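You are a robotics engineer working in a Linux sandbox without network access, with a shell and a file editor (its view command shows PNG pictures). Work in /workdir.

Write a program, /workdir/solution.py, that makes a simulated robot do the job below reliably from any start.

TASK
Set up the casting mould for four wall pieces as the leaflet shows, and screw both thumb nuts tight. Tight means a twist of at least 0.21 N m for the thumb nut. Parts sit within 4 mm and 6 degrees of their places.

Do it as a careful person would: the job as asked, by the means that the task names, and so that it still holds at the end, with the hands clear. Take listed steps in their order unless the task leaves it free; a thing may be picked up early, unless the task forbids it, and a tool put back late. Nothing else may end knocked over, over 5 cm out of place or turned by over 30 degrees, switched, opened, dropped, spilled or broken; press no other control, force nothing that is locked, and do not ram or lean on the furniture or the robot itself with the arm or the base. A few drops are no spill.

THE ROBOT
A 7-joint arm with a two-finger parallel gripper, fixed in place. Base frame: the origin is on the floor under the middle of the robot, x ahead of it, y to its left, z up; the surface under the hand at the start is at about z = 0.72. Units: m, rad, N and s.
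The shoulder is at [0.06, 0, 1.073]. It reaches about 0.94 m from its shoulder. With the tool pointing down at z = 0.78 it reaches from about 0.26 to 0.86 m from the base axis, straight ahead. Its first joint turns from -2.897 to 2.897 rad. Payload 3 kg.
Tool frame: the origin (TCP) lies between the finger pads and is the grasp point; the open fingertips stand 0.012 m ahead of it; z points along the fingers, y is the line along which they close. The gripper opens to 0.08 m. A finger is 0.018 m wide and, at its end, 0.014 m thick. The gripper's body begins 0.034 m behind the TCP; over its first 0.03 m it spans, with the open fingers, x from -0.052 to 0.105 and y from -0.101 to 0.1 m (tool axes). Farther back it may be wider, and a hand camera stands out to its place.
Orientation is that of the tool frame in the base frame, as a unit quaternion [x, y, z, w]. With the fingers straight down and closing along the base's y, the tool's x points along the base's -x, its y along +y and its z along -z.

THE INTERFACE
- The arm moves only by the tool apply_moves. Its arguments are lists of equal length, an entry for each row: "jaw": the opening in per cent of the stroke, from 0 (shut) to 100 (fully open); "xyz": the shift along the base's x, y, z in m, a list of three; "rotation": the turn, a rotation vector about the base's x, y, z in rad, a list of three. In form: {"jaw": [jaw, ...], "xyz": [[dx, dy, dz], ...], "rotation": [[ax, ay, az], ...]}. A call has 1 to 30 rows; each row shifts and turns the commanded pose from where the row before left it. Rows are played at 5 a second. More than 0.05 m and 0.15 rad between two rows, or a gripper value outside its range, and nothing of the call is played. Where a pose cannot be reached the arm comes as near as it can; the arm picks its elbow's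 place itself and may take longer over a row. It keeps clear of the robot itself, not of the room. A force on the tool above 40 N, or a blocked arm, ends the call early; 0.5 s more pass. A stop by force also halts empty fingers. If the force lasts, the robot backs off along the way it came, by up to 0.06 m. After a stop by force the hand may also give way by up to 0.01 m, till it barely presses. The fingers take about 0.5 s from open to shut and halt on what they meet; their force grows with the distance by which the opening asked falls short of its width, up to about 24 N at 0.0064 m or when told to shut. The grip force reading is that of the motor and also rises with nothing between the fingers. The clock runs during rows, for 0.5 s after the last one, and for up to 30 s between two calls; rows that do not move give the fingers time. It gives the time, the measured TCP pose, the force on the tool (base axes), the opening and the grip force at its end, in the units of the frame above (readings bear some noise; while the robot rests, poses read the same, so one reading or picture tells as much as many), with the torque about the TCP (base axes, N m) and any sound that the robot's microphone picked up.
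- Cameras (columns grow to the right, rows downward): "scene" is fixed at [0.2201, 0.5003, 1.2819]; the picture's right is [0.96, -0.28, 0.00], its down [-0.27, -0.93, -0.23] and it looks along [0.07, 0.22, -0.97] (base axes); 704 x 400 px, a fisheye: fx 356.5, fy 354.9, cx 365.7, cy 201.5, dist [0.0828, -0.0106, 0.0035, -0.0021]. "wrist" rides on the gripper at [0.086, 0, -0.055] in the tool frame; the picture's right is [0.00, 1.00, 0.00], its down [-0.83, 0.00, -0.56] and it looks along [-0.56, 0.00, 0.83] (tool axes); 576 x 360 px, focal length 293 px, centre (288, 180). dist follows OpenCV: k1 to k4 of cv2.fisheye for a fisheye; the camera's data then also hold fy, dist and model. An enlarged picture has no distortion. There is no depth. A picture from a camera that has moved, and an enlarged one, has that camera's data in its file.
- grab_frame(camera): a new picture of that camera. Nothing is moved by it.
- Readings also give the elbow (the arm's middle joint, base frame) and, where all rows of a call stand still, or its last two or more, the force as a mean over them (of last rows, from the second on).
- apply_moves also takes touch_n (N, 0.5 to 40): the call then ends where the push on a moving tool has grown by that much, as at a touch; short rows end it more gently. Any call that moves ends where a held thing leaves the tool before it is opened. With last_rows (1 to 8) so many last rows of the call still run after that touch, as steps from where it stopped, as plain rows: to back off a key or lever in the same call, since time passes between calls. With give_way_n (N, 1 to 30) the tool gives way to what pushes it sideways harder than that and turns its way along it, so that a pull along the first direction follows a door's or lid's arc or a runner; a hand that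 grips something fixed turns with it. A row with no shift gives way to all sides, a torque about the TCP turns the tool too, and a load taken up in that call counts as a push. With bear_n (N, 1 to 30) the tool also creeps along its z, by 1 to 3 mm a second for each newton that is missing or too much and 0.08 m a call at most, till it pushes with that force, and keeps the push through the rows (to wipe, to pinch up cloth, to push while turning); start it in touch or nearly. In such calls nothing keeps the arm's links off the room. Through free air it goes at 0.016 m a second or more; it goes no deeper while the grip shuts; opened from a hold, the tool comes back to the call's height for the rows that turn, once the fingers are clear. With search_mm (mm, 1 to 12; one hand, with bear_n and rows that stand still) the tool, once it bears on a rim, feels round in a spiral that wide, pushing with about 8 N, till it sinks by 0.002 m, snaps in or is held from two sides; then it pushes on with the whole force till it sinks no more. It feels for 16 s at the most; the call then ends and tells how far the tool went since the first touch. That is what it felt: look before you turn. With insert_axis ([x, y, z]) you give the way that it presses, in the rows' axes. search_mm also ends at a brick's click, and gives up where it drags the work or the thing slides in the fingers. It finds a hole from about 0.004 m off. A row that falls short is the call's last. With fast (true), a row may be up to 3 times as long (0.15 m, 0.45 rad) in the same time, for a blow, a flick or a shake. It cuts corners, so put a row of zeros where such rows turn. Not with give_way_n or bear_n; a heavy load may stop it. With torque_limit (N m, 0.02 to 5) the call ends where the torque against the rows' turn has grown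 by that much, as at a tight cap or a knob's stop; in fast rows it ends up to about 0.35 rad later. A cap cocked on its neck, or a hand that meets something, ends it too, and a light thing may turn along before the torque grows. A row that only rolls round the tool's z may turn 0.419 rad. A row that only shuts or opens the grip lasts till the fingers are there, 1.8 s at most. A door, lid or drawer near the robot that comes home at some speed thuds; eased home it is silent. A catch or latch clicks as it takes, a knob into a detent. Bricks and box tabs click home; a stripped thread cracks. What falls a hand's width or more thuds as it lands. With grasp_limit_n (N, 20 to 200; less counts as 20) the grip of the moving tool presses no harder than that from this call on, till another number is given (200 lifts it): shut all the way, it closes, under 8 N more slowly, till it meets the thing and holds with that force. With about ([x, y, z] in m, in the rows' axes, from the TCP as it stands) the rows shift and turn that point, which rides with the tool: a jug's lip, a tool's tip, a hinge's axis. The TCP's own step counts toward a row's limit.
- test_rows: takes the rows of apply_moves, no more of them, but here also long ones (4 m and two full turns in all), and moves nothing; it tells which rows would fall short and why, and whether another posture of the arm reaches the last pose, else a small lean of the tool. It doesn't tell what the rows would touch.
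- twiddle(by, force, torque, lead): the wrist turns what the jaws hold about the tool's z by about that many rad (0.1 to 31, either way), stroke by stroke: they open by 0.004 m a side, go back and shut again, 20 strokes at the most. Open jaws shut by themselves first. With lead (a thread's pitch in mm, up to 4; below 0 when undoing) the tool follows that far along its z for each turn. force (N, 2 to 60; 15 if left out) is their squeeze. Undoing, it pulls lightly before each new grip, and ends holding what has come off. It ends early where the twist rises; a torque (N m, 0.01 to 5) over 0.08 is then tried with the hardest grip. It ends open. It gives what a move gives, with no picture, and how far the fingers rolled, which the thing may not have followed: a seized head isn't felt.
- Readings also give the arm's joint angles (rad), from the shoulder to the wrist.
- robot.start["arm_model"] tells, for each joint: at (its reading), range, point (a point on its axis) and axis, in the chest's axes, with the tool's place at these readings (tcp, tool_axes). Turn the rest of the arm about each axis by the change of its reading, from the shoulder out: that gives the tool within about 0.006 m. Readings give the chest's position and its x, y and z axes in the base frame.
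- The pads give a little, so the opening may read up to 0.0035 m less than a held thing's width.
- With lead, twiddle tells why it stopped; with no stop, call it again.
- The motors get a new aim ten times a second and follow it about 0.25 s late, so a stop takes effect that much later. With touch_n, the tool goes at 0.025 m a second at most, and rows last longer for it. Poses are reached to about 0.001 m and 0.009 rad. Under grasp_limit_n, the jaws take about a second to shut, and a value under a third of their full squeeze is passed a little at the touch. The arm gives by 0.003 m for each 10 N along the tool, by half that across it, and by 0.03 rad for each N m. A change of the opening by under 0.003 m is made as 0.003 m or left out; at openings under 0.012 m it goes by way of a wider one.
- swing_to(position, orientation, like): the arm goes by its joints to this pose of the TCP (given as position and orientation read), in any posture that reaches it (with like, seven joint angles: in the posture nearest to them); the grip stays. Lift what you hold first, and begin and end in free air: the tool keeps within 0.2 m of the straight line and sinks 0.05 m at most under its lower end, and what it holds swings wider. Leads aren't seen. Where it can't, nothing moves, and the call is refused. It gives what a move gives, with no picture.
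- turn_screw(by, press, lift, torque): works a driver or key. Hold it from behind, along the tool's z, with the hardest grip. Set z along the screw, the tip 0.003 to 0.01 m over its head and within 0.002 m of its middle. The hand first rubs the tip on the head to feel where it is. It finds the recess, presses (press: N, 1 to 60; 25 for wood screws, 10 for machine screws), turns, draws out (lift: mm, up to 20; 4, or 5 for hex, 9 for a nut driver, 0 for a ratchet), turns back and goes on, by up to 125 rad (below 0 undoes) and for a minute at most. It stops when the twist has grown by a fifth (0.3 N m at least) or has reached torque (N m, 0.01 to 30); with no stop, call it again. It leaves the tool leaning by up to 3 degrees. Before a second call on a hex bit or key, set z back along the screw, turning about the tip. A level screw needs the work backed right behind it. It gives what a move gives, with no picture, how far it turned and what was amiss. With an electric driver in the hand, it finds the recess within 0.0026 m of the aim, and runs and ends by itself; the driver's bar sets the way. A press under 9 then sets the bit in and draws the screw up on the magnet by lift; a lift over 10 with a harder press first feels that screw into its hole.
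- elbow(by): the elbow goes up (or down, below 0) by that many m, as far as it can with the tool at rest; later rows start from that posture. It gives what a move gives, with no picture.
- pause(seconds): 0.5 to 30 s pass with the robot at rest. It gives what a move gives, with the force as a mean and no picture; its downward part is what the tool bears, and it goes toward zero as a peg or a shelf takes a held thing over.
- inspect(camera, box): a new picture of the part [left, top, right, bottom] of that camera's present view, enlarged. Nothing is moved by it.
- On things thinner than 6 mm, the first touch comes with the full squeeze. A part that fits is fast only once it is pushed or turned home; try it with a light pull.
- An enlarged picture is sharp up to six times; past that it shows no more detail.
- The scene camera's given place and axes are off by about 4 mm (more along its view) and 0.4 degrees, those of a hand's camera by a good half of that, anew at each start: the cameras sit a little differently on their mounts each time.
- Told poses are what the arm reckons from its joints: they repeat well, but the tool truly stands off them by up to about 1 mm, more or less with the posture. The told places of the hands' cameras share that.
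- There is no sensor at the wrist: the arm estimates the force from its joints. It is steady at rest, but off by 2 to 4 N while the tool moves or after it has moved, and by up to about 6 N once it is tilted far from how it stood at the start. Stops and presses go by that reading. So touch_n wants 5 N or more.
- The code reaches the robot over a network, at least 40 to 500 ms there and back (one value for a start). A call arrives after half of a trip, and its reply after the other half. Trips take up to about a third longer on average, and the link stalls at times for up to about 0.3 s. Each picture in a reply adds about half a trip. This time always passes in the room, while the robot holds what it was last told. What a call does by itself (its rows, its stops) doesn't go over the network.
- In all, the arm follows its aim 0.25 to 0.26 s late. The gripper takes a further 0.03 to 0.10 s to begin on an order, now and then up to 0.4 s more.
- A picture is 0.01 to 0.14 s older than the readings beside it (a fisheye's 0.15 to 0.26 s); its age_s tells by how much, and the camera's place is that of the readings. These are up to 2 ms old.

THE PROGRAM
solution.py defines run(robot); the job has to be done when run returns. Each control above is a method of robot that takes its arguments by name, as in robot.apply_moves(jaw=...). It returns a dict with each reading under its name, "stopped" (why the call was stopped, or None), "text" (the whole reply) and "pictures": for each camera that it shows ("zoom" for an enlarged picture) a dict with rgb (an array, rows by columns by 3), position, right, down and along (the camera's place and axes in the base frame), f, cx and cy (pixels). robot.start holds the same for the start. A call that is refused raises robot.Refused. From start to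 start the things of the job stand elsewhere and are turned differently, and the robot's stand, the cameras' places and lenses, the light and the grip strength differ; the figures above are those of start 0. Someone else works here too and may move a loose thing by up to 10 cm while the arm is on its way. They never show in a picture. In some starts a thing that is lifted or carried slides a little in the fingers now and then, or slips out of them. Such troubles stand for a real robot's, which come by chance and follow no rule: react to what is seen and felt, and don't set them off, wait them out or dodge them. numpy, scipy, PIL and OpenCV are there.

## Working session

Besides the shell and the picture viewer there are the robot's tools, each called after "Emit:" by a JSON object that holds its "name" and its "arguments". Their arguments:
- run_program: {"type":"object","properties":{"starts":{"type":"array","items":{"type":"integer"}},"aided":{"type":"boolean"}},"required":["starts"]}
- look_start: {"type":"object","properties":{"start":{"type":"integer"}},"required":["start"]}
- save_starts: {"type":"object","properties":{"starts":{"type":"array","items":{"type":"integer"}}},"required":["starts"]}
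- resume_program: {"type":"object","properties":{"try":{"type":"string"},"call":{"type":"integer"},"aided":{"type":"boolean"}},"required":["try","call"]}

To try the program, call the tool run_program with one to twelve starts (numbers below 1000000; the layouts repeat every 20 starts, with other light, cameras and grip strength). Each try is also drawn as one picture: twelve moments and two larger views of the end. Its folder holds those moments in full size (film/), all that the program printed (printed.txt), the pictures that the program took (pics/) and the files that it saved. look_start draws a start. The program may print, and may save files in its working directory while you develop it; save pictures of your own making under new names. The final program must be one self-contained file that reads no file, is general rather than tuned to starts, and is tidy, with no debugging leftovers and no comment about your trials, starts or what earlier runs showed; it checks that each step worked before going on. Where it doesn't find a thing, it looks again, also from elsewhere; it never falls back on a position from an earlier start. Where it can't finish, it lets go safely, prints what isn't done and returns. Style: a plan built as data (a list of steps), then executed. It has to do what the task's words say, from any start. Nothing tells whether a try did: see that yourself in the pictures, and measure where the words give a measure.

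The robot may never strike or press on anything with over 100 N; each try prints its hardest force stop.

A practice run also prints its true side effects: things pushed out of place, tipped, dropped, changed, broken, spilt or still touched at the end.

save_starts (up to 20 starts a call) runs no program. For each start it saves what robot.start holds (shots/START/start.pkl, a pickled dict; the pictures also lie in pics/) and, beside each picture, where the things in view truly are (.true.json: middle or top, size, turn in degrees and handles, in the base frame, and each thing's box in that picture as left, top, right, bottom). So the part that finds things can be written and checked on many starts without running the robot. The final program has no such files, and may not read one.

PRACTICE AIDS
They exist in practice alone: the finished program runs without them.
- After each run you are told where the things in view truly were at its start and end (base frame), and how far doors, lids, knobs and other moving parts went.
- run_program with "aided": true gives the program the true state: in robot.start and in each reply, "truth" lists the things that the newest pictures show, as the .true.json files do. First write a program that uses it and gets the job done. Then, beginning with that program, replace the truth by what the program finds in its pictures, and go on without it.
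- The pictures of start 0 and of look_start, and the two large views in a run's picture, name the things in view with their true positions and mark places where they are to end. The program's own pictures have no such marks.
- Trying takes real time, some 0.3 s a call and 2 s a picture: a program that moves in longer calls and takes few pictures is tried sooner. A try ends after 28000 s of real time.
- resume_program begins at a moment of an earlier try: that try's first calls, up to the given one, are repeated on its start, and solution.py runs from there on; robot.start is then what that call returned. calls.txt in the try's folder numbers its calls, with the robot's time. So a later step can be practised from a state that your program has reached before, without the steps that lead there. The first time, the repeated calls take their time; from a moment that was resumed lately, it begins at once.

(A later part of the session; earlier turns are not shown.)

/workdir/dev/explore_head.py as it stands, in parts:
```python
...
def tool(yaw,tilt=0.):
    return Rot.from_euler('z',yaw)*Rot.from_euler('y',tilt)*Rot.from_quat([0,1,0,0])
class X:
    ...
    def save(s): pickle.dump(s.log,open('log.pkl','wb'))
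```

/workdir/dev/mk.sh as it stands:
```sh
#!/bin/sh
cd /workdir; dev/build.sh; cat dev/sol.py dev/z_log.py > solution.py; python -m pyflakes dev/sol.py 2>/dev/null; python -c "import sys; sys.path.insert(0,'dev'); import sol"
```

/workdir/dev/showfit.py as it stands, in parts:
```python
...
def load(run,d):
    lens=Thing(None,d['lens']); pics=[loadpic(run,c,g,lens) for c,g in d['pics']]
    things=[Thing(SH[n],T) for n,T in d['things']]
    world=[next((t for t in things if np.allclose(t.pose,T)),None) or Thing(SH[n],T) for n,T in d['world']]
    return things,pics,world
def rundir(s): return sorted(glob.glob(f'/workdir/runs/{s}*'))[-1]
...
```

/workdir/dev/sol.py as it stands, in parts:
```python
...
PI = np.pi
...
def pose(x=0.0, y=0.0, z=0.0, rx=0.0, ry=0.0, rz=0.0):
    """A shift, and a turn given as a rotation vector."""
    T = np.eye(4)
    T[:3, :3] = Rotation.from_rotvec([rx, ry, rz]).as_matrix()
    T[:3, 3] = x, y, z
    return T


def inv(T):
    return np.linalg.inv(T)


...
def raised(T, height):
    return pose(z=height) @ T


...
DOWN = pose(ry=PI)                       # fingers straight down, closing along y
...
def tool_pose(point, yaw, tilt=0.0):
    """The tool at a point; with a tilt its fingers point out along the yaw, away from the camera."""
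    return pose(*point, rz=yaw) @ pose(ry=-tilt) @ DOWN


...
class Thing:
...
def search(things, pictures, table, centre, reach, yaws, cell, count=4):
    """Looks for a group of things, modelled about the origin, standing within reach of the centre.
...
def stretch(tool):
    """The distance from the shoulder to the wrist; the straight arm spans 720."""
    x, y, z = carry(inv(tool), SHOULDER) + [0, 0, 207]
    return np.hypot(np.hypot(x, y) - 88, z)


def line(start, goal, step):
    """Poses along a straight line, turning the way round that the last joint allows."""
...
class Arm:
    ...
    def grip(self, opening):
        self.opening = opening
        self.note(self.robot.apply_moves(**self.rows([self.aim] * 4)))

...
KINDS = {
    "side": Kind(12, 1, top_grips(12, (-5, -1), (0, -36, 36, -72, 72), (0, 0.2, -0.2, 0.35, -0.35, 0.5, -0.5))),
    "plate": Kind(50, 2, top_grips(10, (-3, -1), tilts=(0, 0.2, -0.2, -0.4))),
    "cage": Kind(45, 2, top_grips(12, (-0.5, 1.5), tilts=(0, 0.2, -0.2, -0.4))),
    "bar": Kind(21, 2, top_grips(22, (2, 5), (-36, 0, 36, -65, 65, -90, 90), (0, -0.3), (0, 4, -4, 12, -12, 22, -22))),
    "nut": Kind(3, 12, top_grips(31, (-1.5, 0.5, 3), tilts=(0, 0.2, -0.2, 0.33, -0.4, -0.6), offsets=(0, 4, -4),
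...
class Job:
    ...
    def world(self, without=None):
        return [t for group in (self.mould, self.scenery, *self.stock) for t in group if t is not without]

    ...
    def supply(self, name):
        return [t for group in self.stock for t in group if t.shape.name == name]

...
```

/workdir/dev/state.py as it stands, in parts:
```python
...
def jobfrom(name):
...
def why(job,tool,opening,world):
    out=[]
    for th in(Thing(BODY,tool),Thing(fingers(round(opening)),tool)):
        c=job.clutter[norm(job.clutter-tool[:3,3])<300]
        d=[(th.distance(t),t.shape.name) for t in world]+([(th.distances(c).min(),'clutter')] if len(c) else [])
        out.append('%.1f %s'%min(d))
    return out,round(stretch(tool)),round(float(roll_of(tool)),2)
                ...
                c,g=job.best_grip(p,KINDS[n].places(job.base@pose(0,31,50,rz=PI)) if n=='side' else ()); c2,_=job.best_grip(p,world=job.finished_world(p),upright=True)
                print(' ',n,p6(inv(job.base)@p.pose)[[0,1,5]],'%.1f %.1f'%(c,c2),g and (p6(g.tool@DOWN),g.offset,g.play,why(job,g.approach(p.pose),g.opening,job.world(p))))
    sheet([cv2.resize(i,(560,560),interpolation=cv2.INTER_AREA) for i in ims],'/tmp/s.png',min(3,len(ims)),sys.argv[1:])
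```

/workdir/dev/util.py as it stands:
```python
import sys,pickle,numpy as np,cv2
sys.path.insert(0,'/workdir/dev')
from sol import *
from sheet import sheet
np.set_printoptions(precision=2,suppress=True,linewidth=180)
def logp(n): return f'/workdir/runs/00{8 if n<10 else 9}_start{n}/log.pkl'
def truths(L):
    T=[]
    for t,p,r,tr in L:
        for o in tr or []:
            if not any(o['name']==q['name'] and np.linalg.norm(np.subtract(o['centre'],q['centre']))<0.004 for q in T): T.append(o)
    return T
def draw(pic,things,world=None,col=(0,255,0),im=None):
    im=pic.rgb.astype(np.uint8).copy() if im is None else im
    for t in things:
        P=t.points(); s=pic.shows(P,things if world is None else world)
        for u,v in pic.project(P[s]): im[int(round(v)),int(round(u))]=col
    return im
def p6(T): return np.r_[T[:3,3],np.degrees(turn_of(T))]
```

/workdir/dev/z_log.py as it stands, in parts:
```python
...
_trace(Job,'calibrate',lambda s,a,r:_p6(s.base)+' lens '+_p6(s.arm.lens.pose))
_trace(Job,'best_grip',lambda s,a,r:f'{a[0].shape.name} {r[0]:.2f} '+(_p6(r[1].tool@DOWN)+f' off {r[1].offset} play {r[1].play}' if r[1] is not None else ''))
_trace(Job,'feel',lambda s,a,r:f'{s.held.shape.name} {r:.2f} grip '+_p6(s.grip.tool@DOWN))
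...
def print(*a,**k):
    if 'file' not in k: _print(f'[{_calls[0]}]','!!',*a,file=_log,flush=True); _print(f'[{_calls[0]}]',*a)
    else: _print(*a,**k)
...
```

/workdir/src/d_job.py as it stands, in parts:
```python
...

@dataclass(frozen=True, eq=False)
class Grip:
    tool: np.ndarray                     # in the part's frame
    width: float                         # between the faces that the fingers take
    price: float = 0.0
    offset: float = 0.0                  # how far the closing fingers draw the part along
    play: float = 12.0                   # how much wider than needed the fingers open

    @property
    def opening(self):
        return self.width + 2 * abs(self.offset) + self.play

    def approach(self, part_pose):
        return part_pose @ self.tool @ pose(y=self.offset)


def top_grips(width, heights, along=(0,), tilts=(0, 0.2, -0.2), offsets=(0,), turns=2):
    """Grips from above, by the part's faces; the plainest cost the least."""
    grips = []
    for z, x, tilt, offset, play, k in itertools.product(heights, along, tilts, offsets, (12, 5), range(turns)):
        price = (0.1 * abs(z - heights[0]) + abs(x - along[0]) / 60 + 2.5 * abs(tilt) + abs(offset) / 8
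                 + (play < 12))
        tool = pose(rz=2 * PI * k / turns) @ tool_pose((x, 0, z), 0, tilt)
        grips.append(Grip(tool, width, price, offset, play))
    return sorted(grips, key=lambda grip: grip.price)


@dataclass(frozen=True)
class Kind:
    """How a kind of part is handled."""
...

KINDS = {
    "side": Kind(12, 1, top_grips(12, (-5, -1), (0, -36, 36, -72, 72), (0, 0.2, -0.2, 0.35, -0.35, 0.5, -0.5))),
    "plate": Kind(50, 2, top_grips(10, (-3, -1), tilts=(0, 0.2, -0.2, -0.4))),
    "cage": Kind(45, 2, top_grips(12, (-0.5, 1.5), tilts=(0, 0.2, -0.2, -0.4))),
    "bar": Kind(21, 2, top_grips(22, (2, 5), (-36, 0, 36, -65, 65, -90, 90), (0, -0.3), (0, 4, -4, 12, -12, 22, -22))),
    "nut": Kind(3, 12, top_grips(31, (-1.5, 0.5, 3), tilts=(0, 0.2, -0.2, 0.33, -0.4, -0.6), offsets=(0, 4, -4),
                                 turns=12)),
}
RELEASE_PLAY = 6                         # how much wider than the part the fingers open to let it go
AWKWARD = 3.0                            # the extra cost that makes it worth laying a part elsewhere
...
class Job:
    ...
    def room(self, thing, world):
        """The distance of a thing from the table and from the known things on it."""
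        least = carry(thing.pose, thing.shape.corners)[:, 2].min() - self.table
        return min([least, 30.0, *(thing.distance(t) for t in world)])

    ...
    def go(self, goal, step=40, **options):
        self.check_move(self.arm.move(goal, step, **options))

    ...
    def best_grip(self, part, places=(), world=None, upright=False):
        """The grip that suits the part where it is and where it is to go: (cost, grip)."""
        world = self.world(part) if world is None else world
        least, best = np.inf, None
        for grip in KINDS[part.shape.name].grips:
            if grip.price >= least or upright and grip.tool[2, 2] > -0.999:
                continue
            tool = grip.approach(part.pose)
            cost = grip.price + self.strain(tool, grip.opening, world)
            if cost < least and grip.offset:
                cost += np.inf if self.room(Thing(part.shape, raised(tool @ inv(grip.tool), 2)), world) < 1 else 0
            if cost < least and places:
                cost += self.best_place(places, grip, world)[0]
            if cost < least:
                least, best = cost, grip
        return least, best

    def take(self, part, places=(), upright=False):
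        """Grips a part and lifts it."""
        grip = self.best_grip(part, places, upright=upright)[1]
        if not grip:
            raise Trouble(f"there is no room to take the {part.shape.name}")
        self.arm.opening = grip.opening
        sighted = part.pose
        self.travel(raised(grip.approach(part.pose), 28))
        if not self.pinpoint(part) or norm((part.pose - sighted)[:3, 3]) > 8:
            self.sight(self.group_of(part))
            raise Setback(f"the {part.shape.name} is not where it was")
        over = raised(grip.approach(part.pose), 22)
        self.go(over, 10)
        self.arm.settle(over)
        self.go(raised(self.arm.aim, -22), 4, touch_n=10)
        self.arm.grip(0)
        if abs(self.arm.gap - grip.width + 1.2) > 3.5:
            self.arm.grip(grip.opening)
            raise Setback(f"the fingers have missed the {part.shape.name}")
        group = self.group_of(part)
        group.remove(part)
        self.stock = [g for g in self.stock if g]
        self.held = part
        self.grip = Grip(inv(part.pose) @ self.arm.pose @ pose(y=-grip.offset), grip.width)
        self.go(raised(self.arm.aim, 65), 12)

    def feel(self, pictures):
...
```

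```bash
cd /workdir/dev; cat > /tmp/t.py <<'E'
import sys; sys.path.insert(0,'/workdir/dev')
from state import *
for name in('014_start4','014_start5'):
    job,pics=jobfrom(name); pickle.dump((job.mould,job.stock,job.scenery,job.clutter,job.area,job.table),open(f'/tmp/{name}.pkl','wb'))
    p=job.supply('side')[0]
    o=sorted(KINDS['side'].grips,key=lambda g:stretch(p.pose@g.tool))
    for g in [g for g in o if g.play==12 and g.tool[2,3]==-5][:9]: print(p6(g.tool@DOWN),why(job,p.pose@g.tool,24,job.world(p)))
E
python /tmp/t.py
```

```text
[-72.     0.    -5.   -44.53   0.   174.4 ] (['15.7 clutter', '7.4 side'], 721, -2.67)
[-72.     0.    -5.     0.   -28.65   0.  ] (['15.7 clutter', '7.4 side'], 721, 0.47)
[-72.     0.    -5.   -31.34   0.   177.25] (['23.1 clutter', '8.3 side'], 724, -2.67)
[-72.     0.    -5.     0.   -20.05   0.  ] (['23.1 clutter', '8.3 side'], 724, 0.47)
[-36.     0.    -5.   -44.53   0.   174.4 ] (['14.3 side', '8.1 side'], 728, -2.71)
[-36.     0.    -5.     0.   -28.65   0.  ] (['14.3 side', '8.1 side'], 728, 0.43)
[-72.     0.    -5.   -17.97   0.   179.1 ] (['25.9 side', '9.6 side'], 729, -2.67)
[-72.     0.    -5.     0.   -11.46   0.  ] (['25.9 side', '9.6 side'], 729, 0.47)
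[-36.     0.    -5.   -31.34   0.   177.25] (['19.4 side', '8.8 side'], 732, -2.71)
[-72.     0.    -5.     0.   -11.46   0.  ] (['7.0 clutter', '9.6 side'], 731, 0.69)
[-72.     0.    -5.   -17.97   0.   179.1 ] (['25.9 side', '9.6 side'], 731, -2.45)
[-72.     0.    -5.   -31.34   0.   177.25] (['23.2 clutter', '8.3 side'], 732, -2.45)
[-72.     0.    -5.     0.   -20.05   0.  ] (['3.3 clutter', '8.3 side'], 732, 0.69)
[-72.   0.  -5.   0.  -0.   0.] (['17.5 clutter', '11.4 side'], 732, 0.69)
[-72.   0.  -5.   0.  -0. 180.] (['29.0 side', '11.4 side'], 732, -2.45)
[-36.     0.    -5.   -31.34   0.   177.25] (['19.4 side', '8.8 side'], 732, -2.5)
[-36.     0.    -5.     0.   -20.05   0.  ] (['14.6 clutter', '8.8 side'], 732, 0.64)
[-36.     0.    -5.     0.   -11.46   0.  ] (['18.7 clutter', '9.7 side'], 732, 0.64)
```

```bash
cd /workdir/dev; python - <<'E'
from showfit import *
run=rundir('013_start0'); D=pickle.load(open(run+'/fits.pkl','rb'))
ims=[];lab=[]
def plan(p,H,z,a,b):
    s=6; g=np.array([[1/s,0,-a],[0,-1/s,b],[0,0,z],[0,0,1]]); K=np.array([[p.f,0,p.centre[0]],[0,p.f,p.centre[1]],[0,0,1]])
    im=cv2.warpPerspective(p.rgb,K@(inv(p.camera)@H@g)[:3],(2*a*s,2*b*s),flags=cv2.INTER_CUBIC|cv2.WARP_INVERSE_MAP).clip(0,255).astype(np.uint8)
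    for y in range(-b//2*2,b,2): cv2.line(im,(a*s-(12 if y%10==0 else 4),(b-y)*s),(a*s,(b-y)*s),(0,255,0),1)
    for x in range(-a//2*2,a,2): cv2.line(im,((x+a)*s,b*s-(12 if x%10==0 else 4)),((x+a)*s,b*s),(0,255,0),1)
    return im
d=[d for d in D if d['who']=='pinpoint' and d['things'][0][0]=='side holder'][1]
th,pics,w=load(run,d); ims.append(plan(pics[0],th[0].pose,15,110,46))
d=[d for d in D if d['who']=='pinpoint' and d['things'][0][0]=='plate holder'][3]
th,pics,w=load(run,d); ims.append(plan(pics[0],th[0].pose,14.5,110,46))
Image.fromarray(np.vstack(ims)).save('/tmp/s.png')
E
```

```text
(no output)
```

View /tmp/s.png

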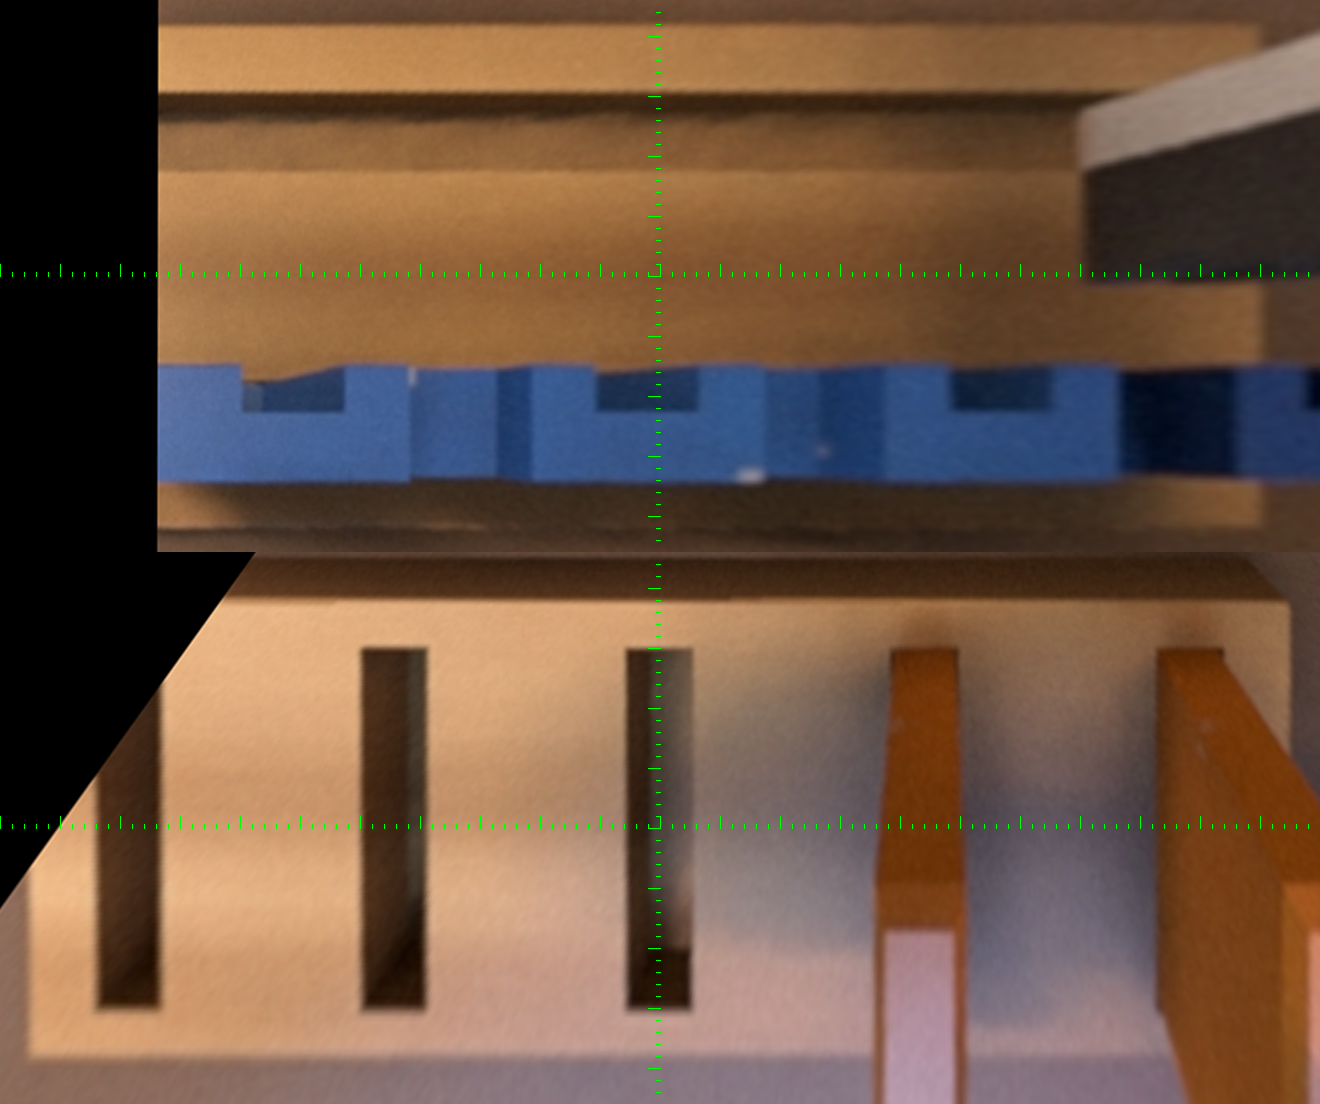

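```bash
cd /workdir && python - <<'E'
s=open('src/d_job.py').read()
a=s.index("@dataclass(frozen=True, eq=False)\nclass Grip"); b=s.index("@dataclass(frozen=True)\nclass Kind")
s=s[:a]+'''@dataclass(frozen=True, eq=False)
class Grip:
    tool: np.ndarray                     # in the part's frame
    width: float                         # between the faces that the fingers take
    opening: float = 0.0
    price: float = 0.0
    draw: np.ndarray = None              # how the closing fingers shift or tip the part

    def approach(self, part):
        return part.pose @ self.draw @ self.tool


def top_grips(width, heights, along=(0,), tilts=(0, 0.2, -0.2), shifts=(), leans=(), turns=2):
    """Grips from above, by the part's faces; the plainest cost the least."""
    draws = [(pose(), 0)] + [(pose(y=s * y), y / 8) for y in shifts for s in (-1, 1)]
    draws += [(pose(z=-57) @ pose(rx=s * a) @ pose(z=57), 70 * a * a) for a in leans for s in (-1, 1)]
    grips = []
    for z, x, tilt, (draw, price), play, k in itertools.product(heights, along, tilts, draws, (12, 5), range(turns)):
        price += 0.1 * abs(z - heights[0]) + abs(x - along[0]) / 60 + 2.5 * abs(tilt) + (play < 12)
        tool = pose(rz=2 * PI * k / turns) @ tool_pose((x, 0, z), 0, tilt)
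        if not (turns > 2 and draw[1, 3] and abs(tool[1, 1]) < 0.99):
            grips.append(Grip(tool, width, width + 2 * abs(draw[1, 3]) + play, price, draw))
    return sorted(grips, key=lambda grip: grip.price)


'''+s[b:]
a=s.index("KINDS = {"); b=s.index("RELEASE_PLAY = 6")
s=s[:a]+'''KINDS = {
    "side": Kind(12, 1, top_grips(12, (-5,), (0, -36, 36, -72, 72), (0, 0.2, -0.2, 0.35, -0.35), leans=(0.11, 0.2))),
    "plate": Kind(50, 2, top_grips(10, (-3, -1), tilts=(0, 0.2, -0.2, -0.4))),
    "cage": Kind(45, 2, top_grips(12, (-0.5, 1.5), tilts=(0, 0.2, -0.2, -0.4))),
    "bar": Kind(21, 2, top_grips(22, (2, 5), (-36, 0, 36, -65, 65, -90, 90), (0, -0.3), shifts=(4, 12, 22))),
    "nut": Kind(3, 12, top_grips(31, (-1.5, 0.5, 3), tilts=(0, 0.2, -0.2, 0.33, -0.4, -0.6), turns=12)),
}
'''+s[b:]
s=s.replace('''        if not (turns > 2 and draw[1, 3] and abs(tool[1, 1]) < 0.99):
            grips.append(''','''        grips.append(''')
s=s.replace("grip.approach(part.pose)","grip.approach(part)")
s=s.replace('''            if cost < least and grip.offset:
                cost += np.inf if self.room(Thing(part.shape, raised(tool @ inv(grip.tool), 2)), world) < 1 else 0
''','''            if cost < least and self.room(Thing(part.shape, raised(part.pose @ grip.draw, 2)), world) < min(
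                    1, self.room(Thing(part.shape, raised(part.pose, 2)), world) - 1):
                continue
''')
s=s.replace('''        self.grip = Grip(inv(part.pose) @ self.arm.pose @ pose(y=-grip.offset), grip.width)
        self.go(raised(self.arm.aim, 65), 12)
''','''        self.grip = Grip(inv(part.pose @ grip.draw) @ self.arm.pose, grip.width)
        way_out = (part.pose @ grip.draw @ inv(part.pose))[:3, 2]
        self.go(pose(*25 * way_out) @ self.arm.aim, 6)
''')
open('src/d_job.py','w').write(s)
s=open('dev/z_log.py').read()
s=s.replace("f' off {r[1].offset} play {r[1].play}'","f' draw {r[1].draw[1,3]:.0f} open {r[1].opening:.0f}'")
open('dev/z_log.py','w').write(s)
s=open('dev/state.py').read()
s=s.replace("g.offset,g.play,why(job,g.approach(p.pose)","round(g.draw[1,3]),round(g.opening),why(job,g.approach(p)")
open('dev/state.py','w').write(s)
E
dev/mk.sh; cd dev; python state.py 014_start4 014_start5 014_start7 | grep -v nut
```

```text
014_start4
  side [-278.26   84.97 -175.23] 6.1 4.9 (array([-36.  ,   0.  ,  -5.  ,   0.  , -20.05,   0.  ]), 6, 30, (['13.8 side', '1.3 side'], 709, 0.45))
  side [-274.27   37.14    4.77] 2.2 1.7 (array([  0.,   0.,  -5.,   0.,  -0., 180.]), -6, 37, (['30.0 cage', '12.5 side'], 692, 0.37))
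  bar [ -38.15 -139.57 -177.27] 0.0 2.1 (array([-36.,   0.,   2.,   0.,  -0.,   0.]), 0, 34, (['28.0 base', '30.0 cage'], 477, 0.64))
014_start5
  side [-336.31   48.4  -153.97] 4.9 3.7 (array([-36.,   0.,  -5.,   0.,  -0.,   0.]), 6, 30, (['23.4 side', '2.0 side'], 709, 0.64))
  side [-315.25    5.27   26.03] 1.6 0.8 (array([ 0.,  0., -5.,  0., -0.,  0.]), 0, 24, (['29.0 side', '11.4 side'], 692, -2.55))
  bar [ 269.21 -105.07  178.75] 0.3 0.2 (array([ 36.,  -0.,   2.,   0.,  -0., 180.]), 0, 34, (['15.4 cage', '30.0 base'], 464, -2.22))
014_start7
  side [-306.3    42.82  179.96] 0.2 0.0 (array([ 0.,  0., -5.,  0., -0.,  0.]), 0, 24, (['29.0 side', '11.4 side'], 529, 0.15))
  side [-306.34   -5.18   -0.04] 0.5 0.0 (array([  0.,   0.,  -5.,   0.,  -0., 180.]), 0, 24, (['29.0 side', '11.4 side'], 491, 0.1))
```

Emit:
{"name": "run_program", "arguments": {"starts": [4,5,7,12,8,9]}}

```text
start 4: the program ran to its end; ended at 998 s after 362 calls; force stops 0; side effects: none; picture: runs/016_start4/film.png
truly, at the start (base frame, m): mould side middle [0.313, 0.757, 0.756], turned -40.0 degrees; mould side middle [0.344, 0.794, 0.756], turned 140.0 degrees; mould plate middle [0.105, 0.698, 0.75], turned -29.0 degrees; mould plate middle [0.143, 0.676, 0.75], turned -29.0 degrees; mould plate middle [0.181, 0.655, 0.75], turned -29.0 degrees; mould plate middle [0.22, 0.633, 0.75], turned -29.0 degrees; mould plate middle [0.258, 0.612, 0.75], turned -29.0 degrees; wire cage middle [0.601, 0.319, 0.758], turned -66.0 degrees; wire cage middle [0.621, 0.275, 0.758], turned -66.0 degrees; wire cage middle [0.641, 0.231, 0.758], turned -66.0 degrees; wire cage middle [0.66, 0.187, 0.758], turned -66.0 degrees; clamp bar middle [0.355, 0.466, 0.726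], turned -42.0 degrees; thumb nut middle [0.481, 0.341, 0.728], turned -100.0 degrees; thumb nut middle [0.68, 0.447, 0.728], turned -86.0 degrees
truly, at the end (base frame, m): mould side middle [0.503, 0.56, 0.759], turned 135.0 degrees; mould side middle [0.459, 0.516, 0.759], turned -45.0 degrees; mould plate middle [0.532, 0.487, 0.765], turned -45.0 degrees; mould plate middle [0.43, 0.589, 0.765], turned 135.0 degrees; mould plate middle [0.506, 0.512, 0.765], turned 135.0 degrees; mould plate middle [0.454, 0.563, 0.765], turned 135.0 degrees; mould plate middle [0.481, 0.538, 0.765], turned -45.0 degrees; wire cage middle [0.519, 0.5, 0.774], turned -45.0 degrees; wire cage middle [0.494, 0.525, 0.774], turned -45.0 degrees; wire cage middle [0.468, 0.55, 0.774], turned -45.0 degrees; wire cage middle [0.442, 0.576, 0.774], turned -45.0 degrees; clamp bar middle [0.481, 0.537, 0.81], turned -45.0 degrees; thumb nut middle [0.407, 0.611, 0.824], turned -119.0 degrees; thumb nut middle [0.554, 0.464, 0.824], turned 50.0 degrees; leaflet middle [0.684, 0.722, 0.853], turned -45.0 degrees; cage holder middle [0.631, 0.253, 0.746], turned -66.0 degrees
[315] screw the right thumb nut tight: the nut is not where it was
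[362] The mould is set up and both thumb nuts are tight.

start 5: the program ran to its end; ended at 958 s after 344 calls; force stops 0; side effects: none; picture: runs/016_start5/film.png
truly, at the start (base frame, m): mould side middle [0.191, 0.764, 0.756], turned -19.0 degrees; mould side middle [0.207, 0.809, 0.756], turned 161.0 degrees; mould plate middle [0.048, 0.706, 0.75], turned -44.0 degrees; mould plate middle [0.079, 0.676, 0.75], turned -44.0 degrees; mould plate middle [0.111, 0.645, 0.75], turned -44.0 degrees; mould plate middle [0.143, 0.614, 0.75], turned -44.0 degrees; mould plate middle [0.174, 0.584, 0.75], turned -44.0 degrees; wire cage middle [0.618, 0.466, 0.758], turned -74.0 degrees; wire cage middle [0.631, 0.42, 0.758], turned -74.0 degrees; wire cage middle [0.645, 0.374, 0.758], turned -74.0 degrees; wire cage middle [0.658, 0.328, 0.758], turned -74.0 degrees; clamp bar middle [0.526, 0.273, 0.726], turned 134.0 degrees; thumb nut middle [0.362, 0.274, 0.728], turned 153.0 degrees; thumb nut middle [0.257, 0.459, 0.728], turned -95.0 degrees; plate holder middle [0.111, 0.645, 0.727], turned -44.0 degrees
truly, at the end (base frame, m): mould side middle [0.432, 0.559, 0.759], turned 135.0 degrees; mould side middle [0.388, 0.515, 0.759], turned -45.0 degrees; mould plate middle [0.462, 0.486, 0.765], turned -45.0 degrees; mould plate middle [0.36, 0.588, 0.765], turned -45.0 degrees; mould plate middle [0.436, 0.512, 0.765], turned -45.0 degrees; mould plate middle [0.385, 0.563, 0.765], turned 135.0 degrees; mould plate middle [0.41, 0.537, 0.765], turned -45.0 degrees; wire cage middle [0.449, 0.5, 0.774], turned -45.0 degrees; wire cage middle [0.424, 0.525, 0.774], turned -45.0 degrees; wire cage middle [0.398, 0.55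, 0.774], turned -45.0 degrees; wire cage middle [0.373, 0.576, 0.774], turned -45.0 degrees; clamp bar middle [0.411, 0.537, 0.81], turned -45.0 degrees; thumb nut middle [0.484, 0.464, 0.824], turned -152.0 degrees; thumb nut middle [0.337, 0.611, 0.824], turned -123.0 degrees; leaflet middle [0.562, 0.786, 0.853], turned -42.0 degrees; cage holder middle [0.638, 0.397, 0.746], turned -74.0 degrees
[344] The mould is set up and both thumb nuts are tight.

start 7: the program ran to its end; ended at 957 s after 337 calls; force stops 0; side effects: none; picture: runs/016_start7/film.png
truly, at the start (base frame, m): mould side middle [0.515, 0.346, 0.756], turned -90.0 degrees; mould side middle [0.563, 0.346, 0.756], turned 90.0 degrees; mould plate middle [0.367, 0.356, 0.75], turned -83.0 degrees; mould plate middle [0.372, 0.313, 0.75], turned -83.0 degrees; mould plate middle [0.377, 0.269, 0.75], turned -83.0 degrees; mould plate middle [0.382, 0.225, 0.75], turned -83.0 degrees; mould plate middle [0.387, 0.181, 0.75], turned -83.0 degrees; wire cage middle [0.437, -0.136, 0.758], turned -107.0 degrees; wire cage middle [0.423, -0.182, 0.758], turned -107.0 degrees; wire cage middle [0.409, -0.228, 0.758], turned -107.0 degrees; wire cage middle [0.395, -0.274, 0.758], turned -107.0 degrees; clamp bar middle [0.623, -0.044, 0.726], turned -96.0 degrees; thumb nut middle [0.56, -0.127, 0.728], turned -9.0 degrees; thumb nut middle [0.382, -0.023, 0.728], turned -148.0 degrees; plate holder middle [0.377, 0.269, 0.727], turned -83.0 degrees; side holder middle [0.539, 0.346, 0.727], turned -90.0 degrees
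truly, at the end (base frame, m): mould side middle [0.489, 0.04, 0.759], turned -90.0 degrees; mould side middle [0.551, 0.04, 0.759], turned 90.0 degrees; mould plate middle [0.52, -0.032, 0.765], turned -90.0 degrees; mould plate middle [0.52, 0.112, 0.765], turned -90.0 degrees; mould plate middle [0.52, 0.004, 0.765], turned -90.0 degrees; mould plate middle [0.52, 0.076, 0.765], turned 90.0 degrees; mould plate middle [0.52, 0.04, 0.765], turned -90.0 degrees; wire cage middle [0.52, -0.014, 0.774], turned -90.0 degrees; wire cage middle [0.521, 0.022, 0.774], turned -90.0 degrees; wire cage middle [0.521, 0.058, 0.774], turned -90.0 degrees; wire cage middle [0.52, 0.094, 0.774], turned -90.0 degrees; clamp bar middle [0.52, 0.039, 0.81], turned 90.0 degrees; thumb nut middle [0.52, -0.064, 0.824], turned 39.0 degrees; thumb nut middle [0.52, 0.144, 0.824], turned -86.0 degrees; leaflet middle [0.779, 0.043, 0.853], turned -91.0 degrees; cage holder middle [0.416, -0.205, 0.746], turned -107.0 degrees
truly, parts that move: window handle turns from 0 (shut) to 90 (open) degrees: 0 at the start, 0 to 0 on the way, 0 at the end
[80] set the near side into its slot: the side doesn't go in
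[337] The mould is set up and both thumb nuts are tight.

start 12: the program ran to its end; ended at 1068 s after 389 calls; force stops 0; side effects: none; picture: runs/016_start12/film.png
truly, at the start (base frame, m): mould side middle [0.155, 0.675, 0.756], turned -65.0 degrees; mould side middle [0.198, 0.696, 0.756], turned 115.0 degrees; mould plate middle [0.016, 0.554, 0.75], turned -43.0 degrees; mould plate middle [0.048, 0.524, 0.75], turned -43.0 degrees; mould plate middle [0.08, 0.494, 0.75], turned -43.0 degrees; mould plate middle [0.112, 0.464, 0.75], turned -43.0 degrees; mould plate middle [0.144, 0.434, 0.75], turned -43.0 degrees; wire cage middle [0.532, 0.277, 0.758], turned -51.0 degrees; wire cage middle [0.562, 0.24, 0.758], turned -51.0 degrees; wire cage middle [0.593, 0.202, 0.758], turned -51.0 degrees; wire cage middle [0.623, 0.165, 0.758], turned -51.0 degrees; clamp bar middle [0.327, 0.353, 0.726], turned -40.0 degrees; thumb nut middle [0.372, 0.127, 0.728], turned 101.0 degrees; thumb nut middle [0.388, 0.194, 0.728], turned 149.0 degrees; leaflet middle [0.629, 0.531, 0.853], turned -53.0 degrees; cage holder middle [0.577, 0.221, 0.746], turned -51.0 degrees
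truly, at the end (base frame, m): mould side middle [0.352, 0.41, 0.759], turned -45.0 degrees; mould side middle [0.396, 0.453, 0.759], turned 135.0 degrees; mould plate middle [0.425, 0.38, 0.765], turned -45.0 degrees; mould plate middle [0.324, 0.482, 0.765], turned 135.0 degrees; mould plate middle [0.4, 0.406, 0.765], turned -45.0 degrees; mould plate middle [0.374, 0.431, 0.765], turned -45.0 degrees; mould plate middle [0.349, 0.457, 0.765], turned 135.0 degrees; wire cage middle [0.413, 0.394, 0.774], turned -45.0 degrees; wire cage middle [0.387, 0.419, 0.774], turned -45.0 degrees; wire cage middle [0.361, 0.444, 0.774], turned -45.0 degrees; wire cage middle [0.336, 0.47, 0.774], turned -45.0 degrees; clamp bar middle [0.375, 0.431, 0.81], turned 135.0 degrees; thumb nut middle [0.448, 0.358, 0.824], turned 39.0 degrees; thumb nut middle [0.301, 0.505, 0.824], turned 172.0 degrees; leaflet middle [0.629, 0.531, 0.853], turned -53.0 degrees; cage holder middle [0.577, 0.222, 0.746], turned -51.0 degrees
[389] The mould is set up and both thumb nuts are tight.

start 8: the program ran to its end; ended at 930 s after 343 calls; force stops 0; side effects: none; picture: runs/016_start8/film.png
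truly, at the start (base frame, m): mould side middle [0.668, -0.159, 0.756], turned -146.0 degrees; mould side middle [0.694, -0.199, 0.756], turned 34.0 degrees; mould plate middle [0.639, -0.004, 0.75], turned -164.0 degrees; mould plate middle [0.597, -0.016, 0.75], turned -164.0 degrees; mould plate middle [0.555, -0.028, 0.75], turned -164.0 degrees; mould plate middle [0.512, -0.04, 0.75], turned -164.0 degrees; mould plate middle [0.47, -0.053, 0.75], turned -164.0 degrees; wire cage middle [0.38, -0.547, 0.758], turned -145.0 degrees; wire cage middle [0.341, -0.575, 0.758], turned -145.0 degrees; wire cage middle [0.301, -0.602, 0.758], turned -145.0 degrees; wire cage middle [0.262, -0.63, 0.758], turned -145.0 degrees; clamp bar middle [0.146, -0.475, 0.726], turned 45.0 degrees; thumb nut middle [0.416, -0.23, 0.728], turned -96.0 degrees; thumb nut middle [0.175, -0.698, 0.728], turned 85.0 degrees; plate holder middle [0.555, -0.028, 0.727], turned -164.0 degrees; side holder middle [0.681, -0.179, 0.727], turned -146.0 degrees
truly, at the end (base frame, m): mould side middle [0.445, -0.317, 0.759], turned -135.0 degrees; mould side middle [0.489, -0.361, 0.759], turned 45.0 degrees; mould plate middle [0.517, -0.288, 0.765], turned -135.0 degrees; mould plate middle [0.467, -0.34, 0.765], turned 45.0 degrees; mould plate middle [0.492, -0.314, 0.765], turned -135.0 degrees; mould plate middle [0.442, -0.365, 0.765], turned 45.0 degrees; mould plate middle [0.416, -0.39, 0.765], turned 45.0 degrees; wire cage middle [0.429, -0.378, 0.774], turned -135.0 degrees; wire cage middle [0.454, -0.352, 0.774], turned -135.0 degrees; wire cage middle [0.48, -0.327, 0.774], turned -135.0 degrees; wire cage middle [0.505, -0.301, 0.774], turned -135.0 degrees; clamp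 bar middle [0.467, -0.34, 0.81], turned 45.0 degrees; thumb nut middle [0.54, -0.266, 0.824], turned -29.0 degrees; thumb nut middle [0.393, -0.413, 0.824], turned 18.0 degrees; leaflet middle [0.674, -0.484, 0.853], turned -132.0 degrees; side holder middle [0.681, -0.179, 0.727], turned -146.0 degrees
[343] The mould is set up and both thumb nuts are tight.

start 9: the program ran to its end; ended at 936 s after 340 calls; force stops 0; side effects: none; picture: runs/016_start9/film.png
truly, at the start (base frame, m): mould side middle [0.339, 0.608, 0.756], turned -50.0 degrees; mould side middle [0.376, 0.639, 0.756], turned 130.0 degrees; mould plate middle [0.15, 0.665, 0.75], turned -43.0 degrees; mould plate middle [0.182, 0.636, 0.75], turned -43.0 degrees; mould plate middle [0.214, 0.606, 0.75], turned -43.0 degrees; mould plate middle [0.246, 0.576, 0.75], turned -43.0 degrees; mould plate middle [0.279, 0.546, 0.75], turned -43.0 degrees; wire cage middle [0.706, 0.358, 0.758], turned -73.0 degrees; wire cage middle [0.72, 0.312, 0.758], turned -73.0 degrees; wire cage middle [0.734, 0.266, 0.758], turned -73.0 degrees; wire cage middle [0.747, 0.22, 0.758], turned -73.0 degrees; clamp bar middle [0.327, 0.305, 0.726], turned 131.0 degrees; thumb nut middle [0.712, 0.001, 0.728], turned 3.0 degrees; thumb nut middle [0.675, 0.145, 0.728], turned -50.0 degrees; plate holder middle [0.214, 0.606, 0.727], turned -43.0 degrees; wash tile middle [0.0, 0.636, 0.724], turned -42.0 degrees
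truly, at the end (base frame, m): mould side middle [0.459, 0.374, 0.759], turned -45.0 degrees; mould side middle [0.503, 0.418, 0.759], turned 135.0 degrees; mould plate middle [0.532, 0.344, 0.765], turned -45.0 degrees; mould plate middle [0.431, 0.447, 0.765], turned -45.0 degrees; mould plate middle [0.507, 0.37, 0.765], turned -45.0 degrees; mould plate middle [0.456, 0.421, 0.765], turned 135.0 degrees; mould plate middle [0.481, 0.396, 0.765], turned -45.0 degrees; wire cage middle [0.52, 0.358, 0.774], turned -45.0 degrees; wire cage middle [0.494, 0.383, 0.774], turned -45.0 degrees; wire cage middle [0.469, 0.409, 0.774], turned -45.0 degrees; wire cage middle [0.443, 0.434, 0.774], turned -45.0 degrees; clamp bar middle [0.482, 0.395, 0.81], turned 135.0 degrees; thumb nut middle [0.554, 0.322, 0.824], turned 109.0 degrees; thumb nut middle [0.407, 0.47, 0.824], turned -22.0 degrees; leaflet middle [0.594, 0.668, 0.853], turned -42.0 degrees; cage holder middle [0.727, 0.289, 0.746], turned -74.0 degrees
[340] The mould is set up and both thumb nuts are tight.
```

```bash
cd /workdir && cat > dev/summ.py <<'E'
import sys,glob,re,numpy as np,collections
S=collections.defaultdict(list)
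for pre in sys.argv[1:]:
  for run in sorted(glob.glob(f'/workdir/runs/{pre}*')):
    L=open(run+'/log.txt').read().split('\n'); step='';notes=[]
    for l in L:
        w=l.split()
        if len(w)<3: continue
        if w[1]=='STEP': step=' '.join(w[2:]); part=next((p for p in('side','plate','cage','bar','nut') if p in step),'')
        if w[1]=='fit' and w[2] not in('discover','find_leaflet'):
            m=re.search(r'fit (\w+) ([a-z ]+) \d+ ([\d.]+) at .* d (.*)',l); S[f'{m[1]} {m[2]}'].append(float(m[3]))
        if w[1]=='offset_from_seat' and w[2]!='None':
            v=[float(x) for x in w[2:9] if x!='/']; S[f'dz {part}'].append(v[2]); S[f'dxy {part}'].append(np.hypot(*v[:2])); S[f'tilt {part}'].append(np.hypot(*v[3:5]))
        if w[1]=='lower': S[f'short {part}'].append(float(w[5]))
        if w[1]=='feel' and abs(float(w[6]))>1.5: notes.append(f'{w[0]} {w[2]} y {w[6]}')
        if w[1] in('!!','SLIP') and 'is set up' not in l: notes.append(l[:110])
        if w[1]=='free_spot': notes.append(f'{w[0]} aside {part}')
    print(run.split('/')[-1],L[-2][:45],notes)
for k in sorted(S): v=np.array(S[k]); print(f'{k}: n{len(v)} {v.min():.2f} {np.median(v):.2f} {v.max():.2f}',end=' | ')
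E
python dev/summ.py 016; echo; grep "feel side\|feel bar" runs/016_start{4,5,7,12}/log.txt | grep grip | cut -c1-110; grep -B8 -A8 "doesn't go in" runs/016_start7/log.txt | cut -c1-180
```

```text
016_start12 [389] real 1161.131950378418 cpu 173.95794005 ['[43] aside bar']
016_start4 [362] real 1024.6674201488495 cpu 144.8006577 ['[315] !! screw the right thumb nut tight: the nut is not where it was', '[316] aside nut']
016_start5 [344] real 977.8524928092957 cpu 144.45857666 []
016_start7 [337] real 1039.500696182251 cpu 178.19437680 ['[43] aside bar', "[80] !! set the near side into its slot: the side doesn't go in"]
016_start8 [343] real 925.0037763118744 cpu 136.28967351 []
016_start9 [340] real 943.8768196105957 cpu 142.29848249 []
align base: n104 0.77 0.93 0.99 | calibrate base: n6 0.91 0.94 0.94 | dxy bar: n6 0.00 0.15 0.20 | dxy cage: n24 0.00 0.20 0.40 | dxy nut: n12 0.10 0.41 1.49 | dxy plate: n30 0.00 0.12 0.40 | dxy side: n12 0.00 0.14 0.32 | dz bar: n6 -2.20 -0.70 -0.40 | dz cage: n24 -0.60 0.55 1.50 | dz nut: n12 -0.80 0.30 1.60 | dz plate: n30 -0.60 0.80 1.30 | dz side: n12 -0.30 0.10 0.40 | feel bar: n9 0.71 1.00 1.00 | feel cage: n28 0.71 0.96 1.00 | feel nut: n13 0.74 0.76 0.81 | feel plate: n40 0.78 0.98 1.00 | feel side: n16 0.51 0.97 1.00 | offset_from_seat bar: n6 0.96 0.97 0.99 | offset_from_seat base: n84 0.77 0.93 0.99 | offset_from_seat cage: n24 0.99 1.00 1.00 | offset_from_seat nut: n12 0.77 0.80 0.88 | offset_from_seat plate: n30 0.90 0.98 1.00 | offset_from_seat side: n12 0.98 0.98 0.99 | pinpoint bar: n14 0.68 0.99 1.00 | pinpoint cage: n24 0.88 0.97 1.00 | pinpoint cage holder: n24 0.90 0.92 0.97 | pinpoint nut: n28 0.04 0.77 0.83 | pinpoint plate: n30 0.90 0.98 0.99 | pinpoint plate holder: n30 0.93 0.97 0.99 | pinpoint side: n12 0.91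 0.96 0.98 | pinpoint side holder: n12 0.93 0.96 0.97 | short bar: n6 -0.40 0.25 0.90 | short cage: n24 -0.40 0.15 1.30 | short nut: n12 0.60 1.10 1.80 | short plate: n30 -1.20 0.00 1.30 | short side: n13 -0.30 0.30 5.90 | tilt bar: n6 0.10 0.20 0.90 | tilt cage: n24 0.00 0.35 0.71 | tilt nut: n12 0.28 0.61 1.56 | tilt plate: n30 0.00 0.50 1.10 | tilt side: n12 0.10 0.22 0.36 | 
runs/016_start4/log.txt:[60]   feel side 0.97 grip -0.3 0.2 -6.1 / -0.0 -0.2 179.9 (0.1s)
runs/016_start4/log.txt:[84]   feel side 1.00 grip -0.1 -0.2 -6.1 / -0.0 -19.7 -0.0 (0.1s)
runs/016_start4/log.txt:[283]   feel bar 1.00 grip 91.3 -0.2 -0.4 / -0.1 1.2 -0.2 (0.0s)
runs/016_start5/log.txt:[58]   feel side 0.97 grip 0.6 0.2 -4.8 / -0.1 -0.1 0.0 (0.1s)
runs/016_start5/log.txt:[81]   feel side 0.98 grip -36.1 -0.1 -5.4 / 0.2 0.1 179.9 (0.1s)
runs/016_start5/log.txt:[288]   feel bar 0.99 grip 37.1 -0.1 2.4 / -0.9 0.0 -179.9 (0.0s)
runs/016_start7/log.txt:[56]   feel side 0.94 grip -0.7 -0.2 -5.5 / 0.2 0.1 -0.1 (0.1s)
runs/016_start7/log.txt:[77]   feel side 0.99 grip -0.2 -0.1 -5.8 / -0.9 -0.4 179.9 (0.1s)
runs/016_start7/log.txt:[85]   feel side 0.96 grip -0.3 0.1 -6.2 / 7.0 0.6 -179.8 (0.1s)
runs/016_start7/log.txt:[89]   feel side 0.98 grip -0.4 0.1 -6.2 / 6.8 0.7 -179.8 (0.1s)
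runs/016_start7/log.txt:[282]   feel bar 1.00 grip -65.1 -0.1 5.0 / -27.4 0.0 177.4 (0.0s)
runs/016_start12/log.txt:[53]   feel bar 1.00 grip 65.6 0.4 4.1 / -1.5 0.1 -179.8 (0.0s)
runs/016_start12/log.txt:[74]   feel side 0.97 grip -0.6 -0.4 -4.8 / 0.2 0.1 0.2 (0.1s)
runs/016_start12/log.txt:[93]   feel side 0.51 grip -4.0 0.1 -7.9 / 8.6 -0.3 179.1 (0.1s)
runs/016_start12/log.txt:[97]   feel side 0.96 grip 0.5 0.6 -5.5 / 1.1 -0.3 179.9 (0.1s)
runs/016_start12/log.txt:[100]   feel side 0.95 grip 0.6 0.5 -5.4 / 0.8 -0.1 179.9 (0.1s)
runs/016_start12/log.txt:[326]   feel bar 0.71 grip 34.4 -0.4 -2.1 / -2.7 -0.1 -179.9 (0.0s)
runs/016_start12/log.txt:[329]   feel bar 1.00 grip 36.6 0.4 0.6 / 1.6 -0.1 -179.8 (0.0s)
runs/016_start12/log.txt:[332]   feel bar 1.00 grip 36.3 0.4 0.4 / 1.7 -0.1 -179.9 (0.0s)
[77]   fit feel side 1 0.99 at 488.8 41.1 817.3 / -0.0 0.3 -89.9 d -1.0 0.7 -0.5 / -0.1 1.3 -0.1
[77]   feel side 0.99 grip -0.2 -0.1 -5.8 / -0.9 -0.4 179.9 (0.1s)
[77]   fit align base 2 0.98 at 519.8 40.5 741.1 / 0.3 0.0 -90.0 d 0.2 -0.7 0.2 / 0.1 0.1 0.1
[78]     apply_moves 3  t137.4 [0.4888, 0.0407, 0.8042] F [0.7, -0.4, 1.3] T [0.1, 0.2, 0.18] gap 0.0119 35.1 
[78]   settle -0.2 -0.3 -0.1 / 0.2 0.1 -0.1 (0.0s)
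[79]     apply_moves 8 {'touch_n': 10} t139.2 [0.4889, 0.0404, 0.7945] F [0.1, -0.9, 1.3] T [0.06, 0.1, -0.02] gap 0.0119 34.8 stopped in row 6: the force on the tool changed by as
[80]     apply_moves 5 {'touch_n': 10} t140.6 [0.489, 0.0408, 0.7913] F [0.2, -0.8, 3.0] T [0.17, 0.06, 0.04] gap 0.0119 34.9 stopped in row 4: the force on the tool changed by as 
[80]   lower height 0.3 short 5.9 (0.0s)
[80] !! set the near side into its slot: the side doesn't go in
[81]     apply_moves 7  t142.6 [0.4885, 0.0407, 0.8314] F [1.9, -0.2, -0.2] T [-0.06, 0.14, 0.04] gap 0.0119 35.3 
[82]     apply_moves 2  t143.5 [0.4886, 0.0407, 0.8313] F [1.9, -0.3, 0.0] T [-0.05, 0.14, 0.03] gap 0.0119 35.2 
[83]     apply_moves 4  t144.9 [0.4886, 0.0402, 0.8112] F [0.5, 0.2, 0.3] T [0.03, 0.04, 0.23] gap 0.0119 34.9 
[85]   fit feel side 1 0.96 at 488.3 39.6 817.5 / 3.5 3.0 -90.0 d 0.5 -0.2 0.4 / -0.1 -0.7 -0.1
[85]   feel side 0.96 grip -0.3 0.1 -6.2 / 7.0 0.6 -179.8 (0.1s)
[85]   fit align base 2 0.98 at 519.7 40.5 741.2 / 0.4 0.0 -89.9 d -0.1 -0.1 0.1 / 0.0 0.1 0.0
[86]     apply_moves 3  t146.5 [0.4887, 0.0409, 0.804] F [0.9, -0.3, 0.1] T [0.09, 0.1, 0.16] gap 0.0119 35.1 
[87]     apply_moves 2  t147.5 [0.4887, 0.0409, 0.8039] F [0.5, -0.1, -0.5] T [0.04, 0.08, 0.12] gap 0.0119 35.1 
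```

```bash
cd /workdir/dev && grep -B3 "\[93\]   feel\|\[326\]   feel" ../runs/016_start12/log.txt | grep "fit feel" | cut -c1-150; python showfit.py 016_start12 93:feel 326:feel 97:feel 329:feel
```

```text
[93]   fit feel side 1 0.51 at 352.7 406.8 818.2 / -2.1 -4.5 -44.5 d -0.5 -0.7 -0.8 / -0.1 -0.6 0.6
[326]   fit feel bar 1 0.71 at 374.5 431.2 854.7 / -0.7 -1.6 -45.2 d -0.7 0.0 4.2 / 0.0 2.7 -0.0
```

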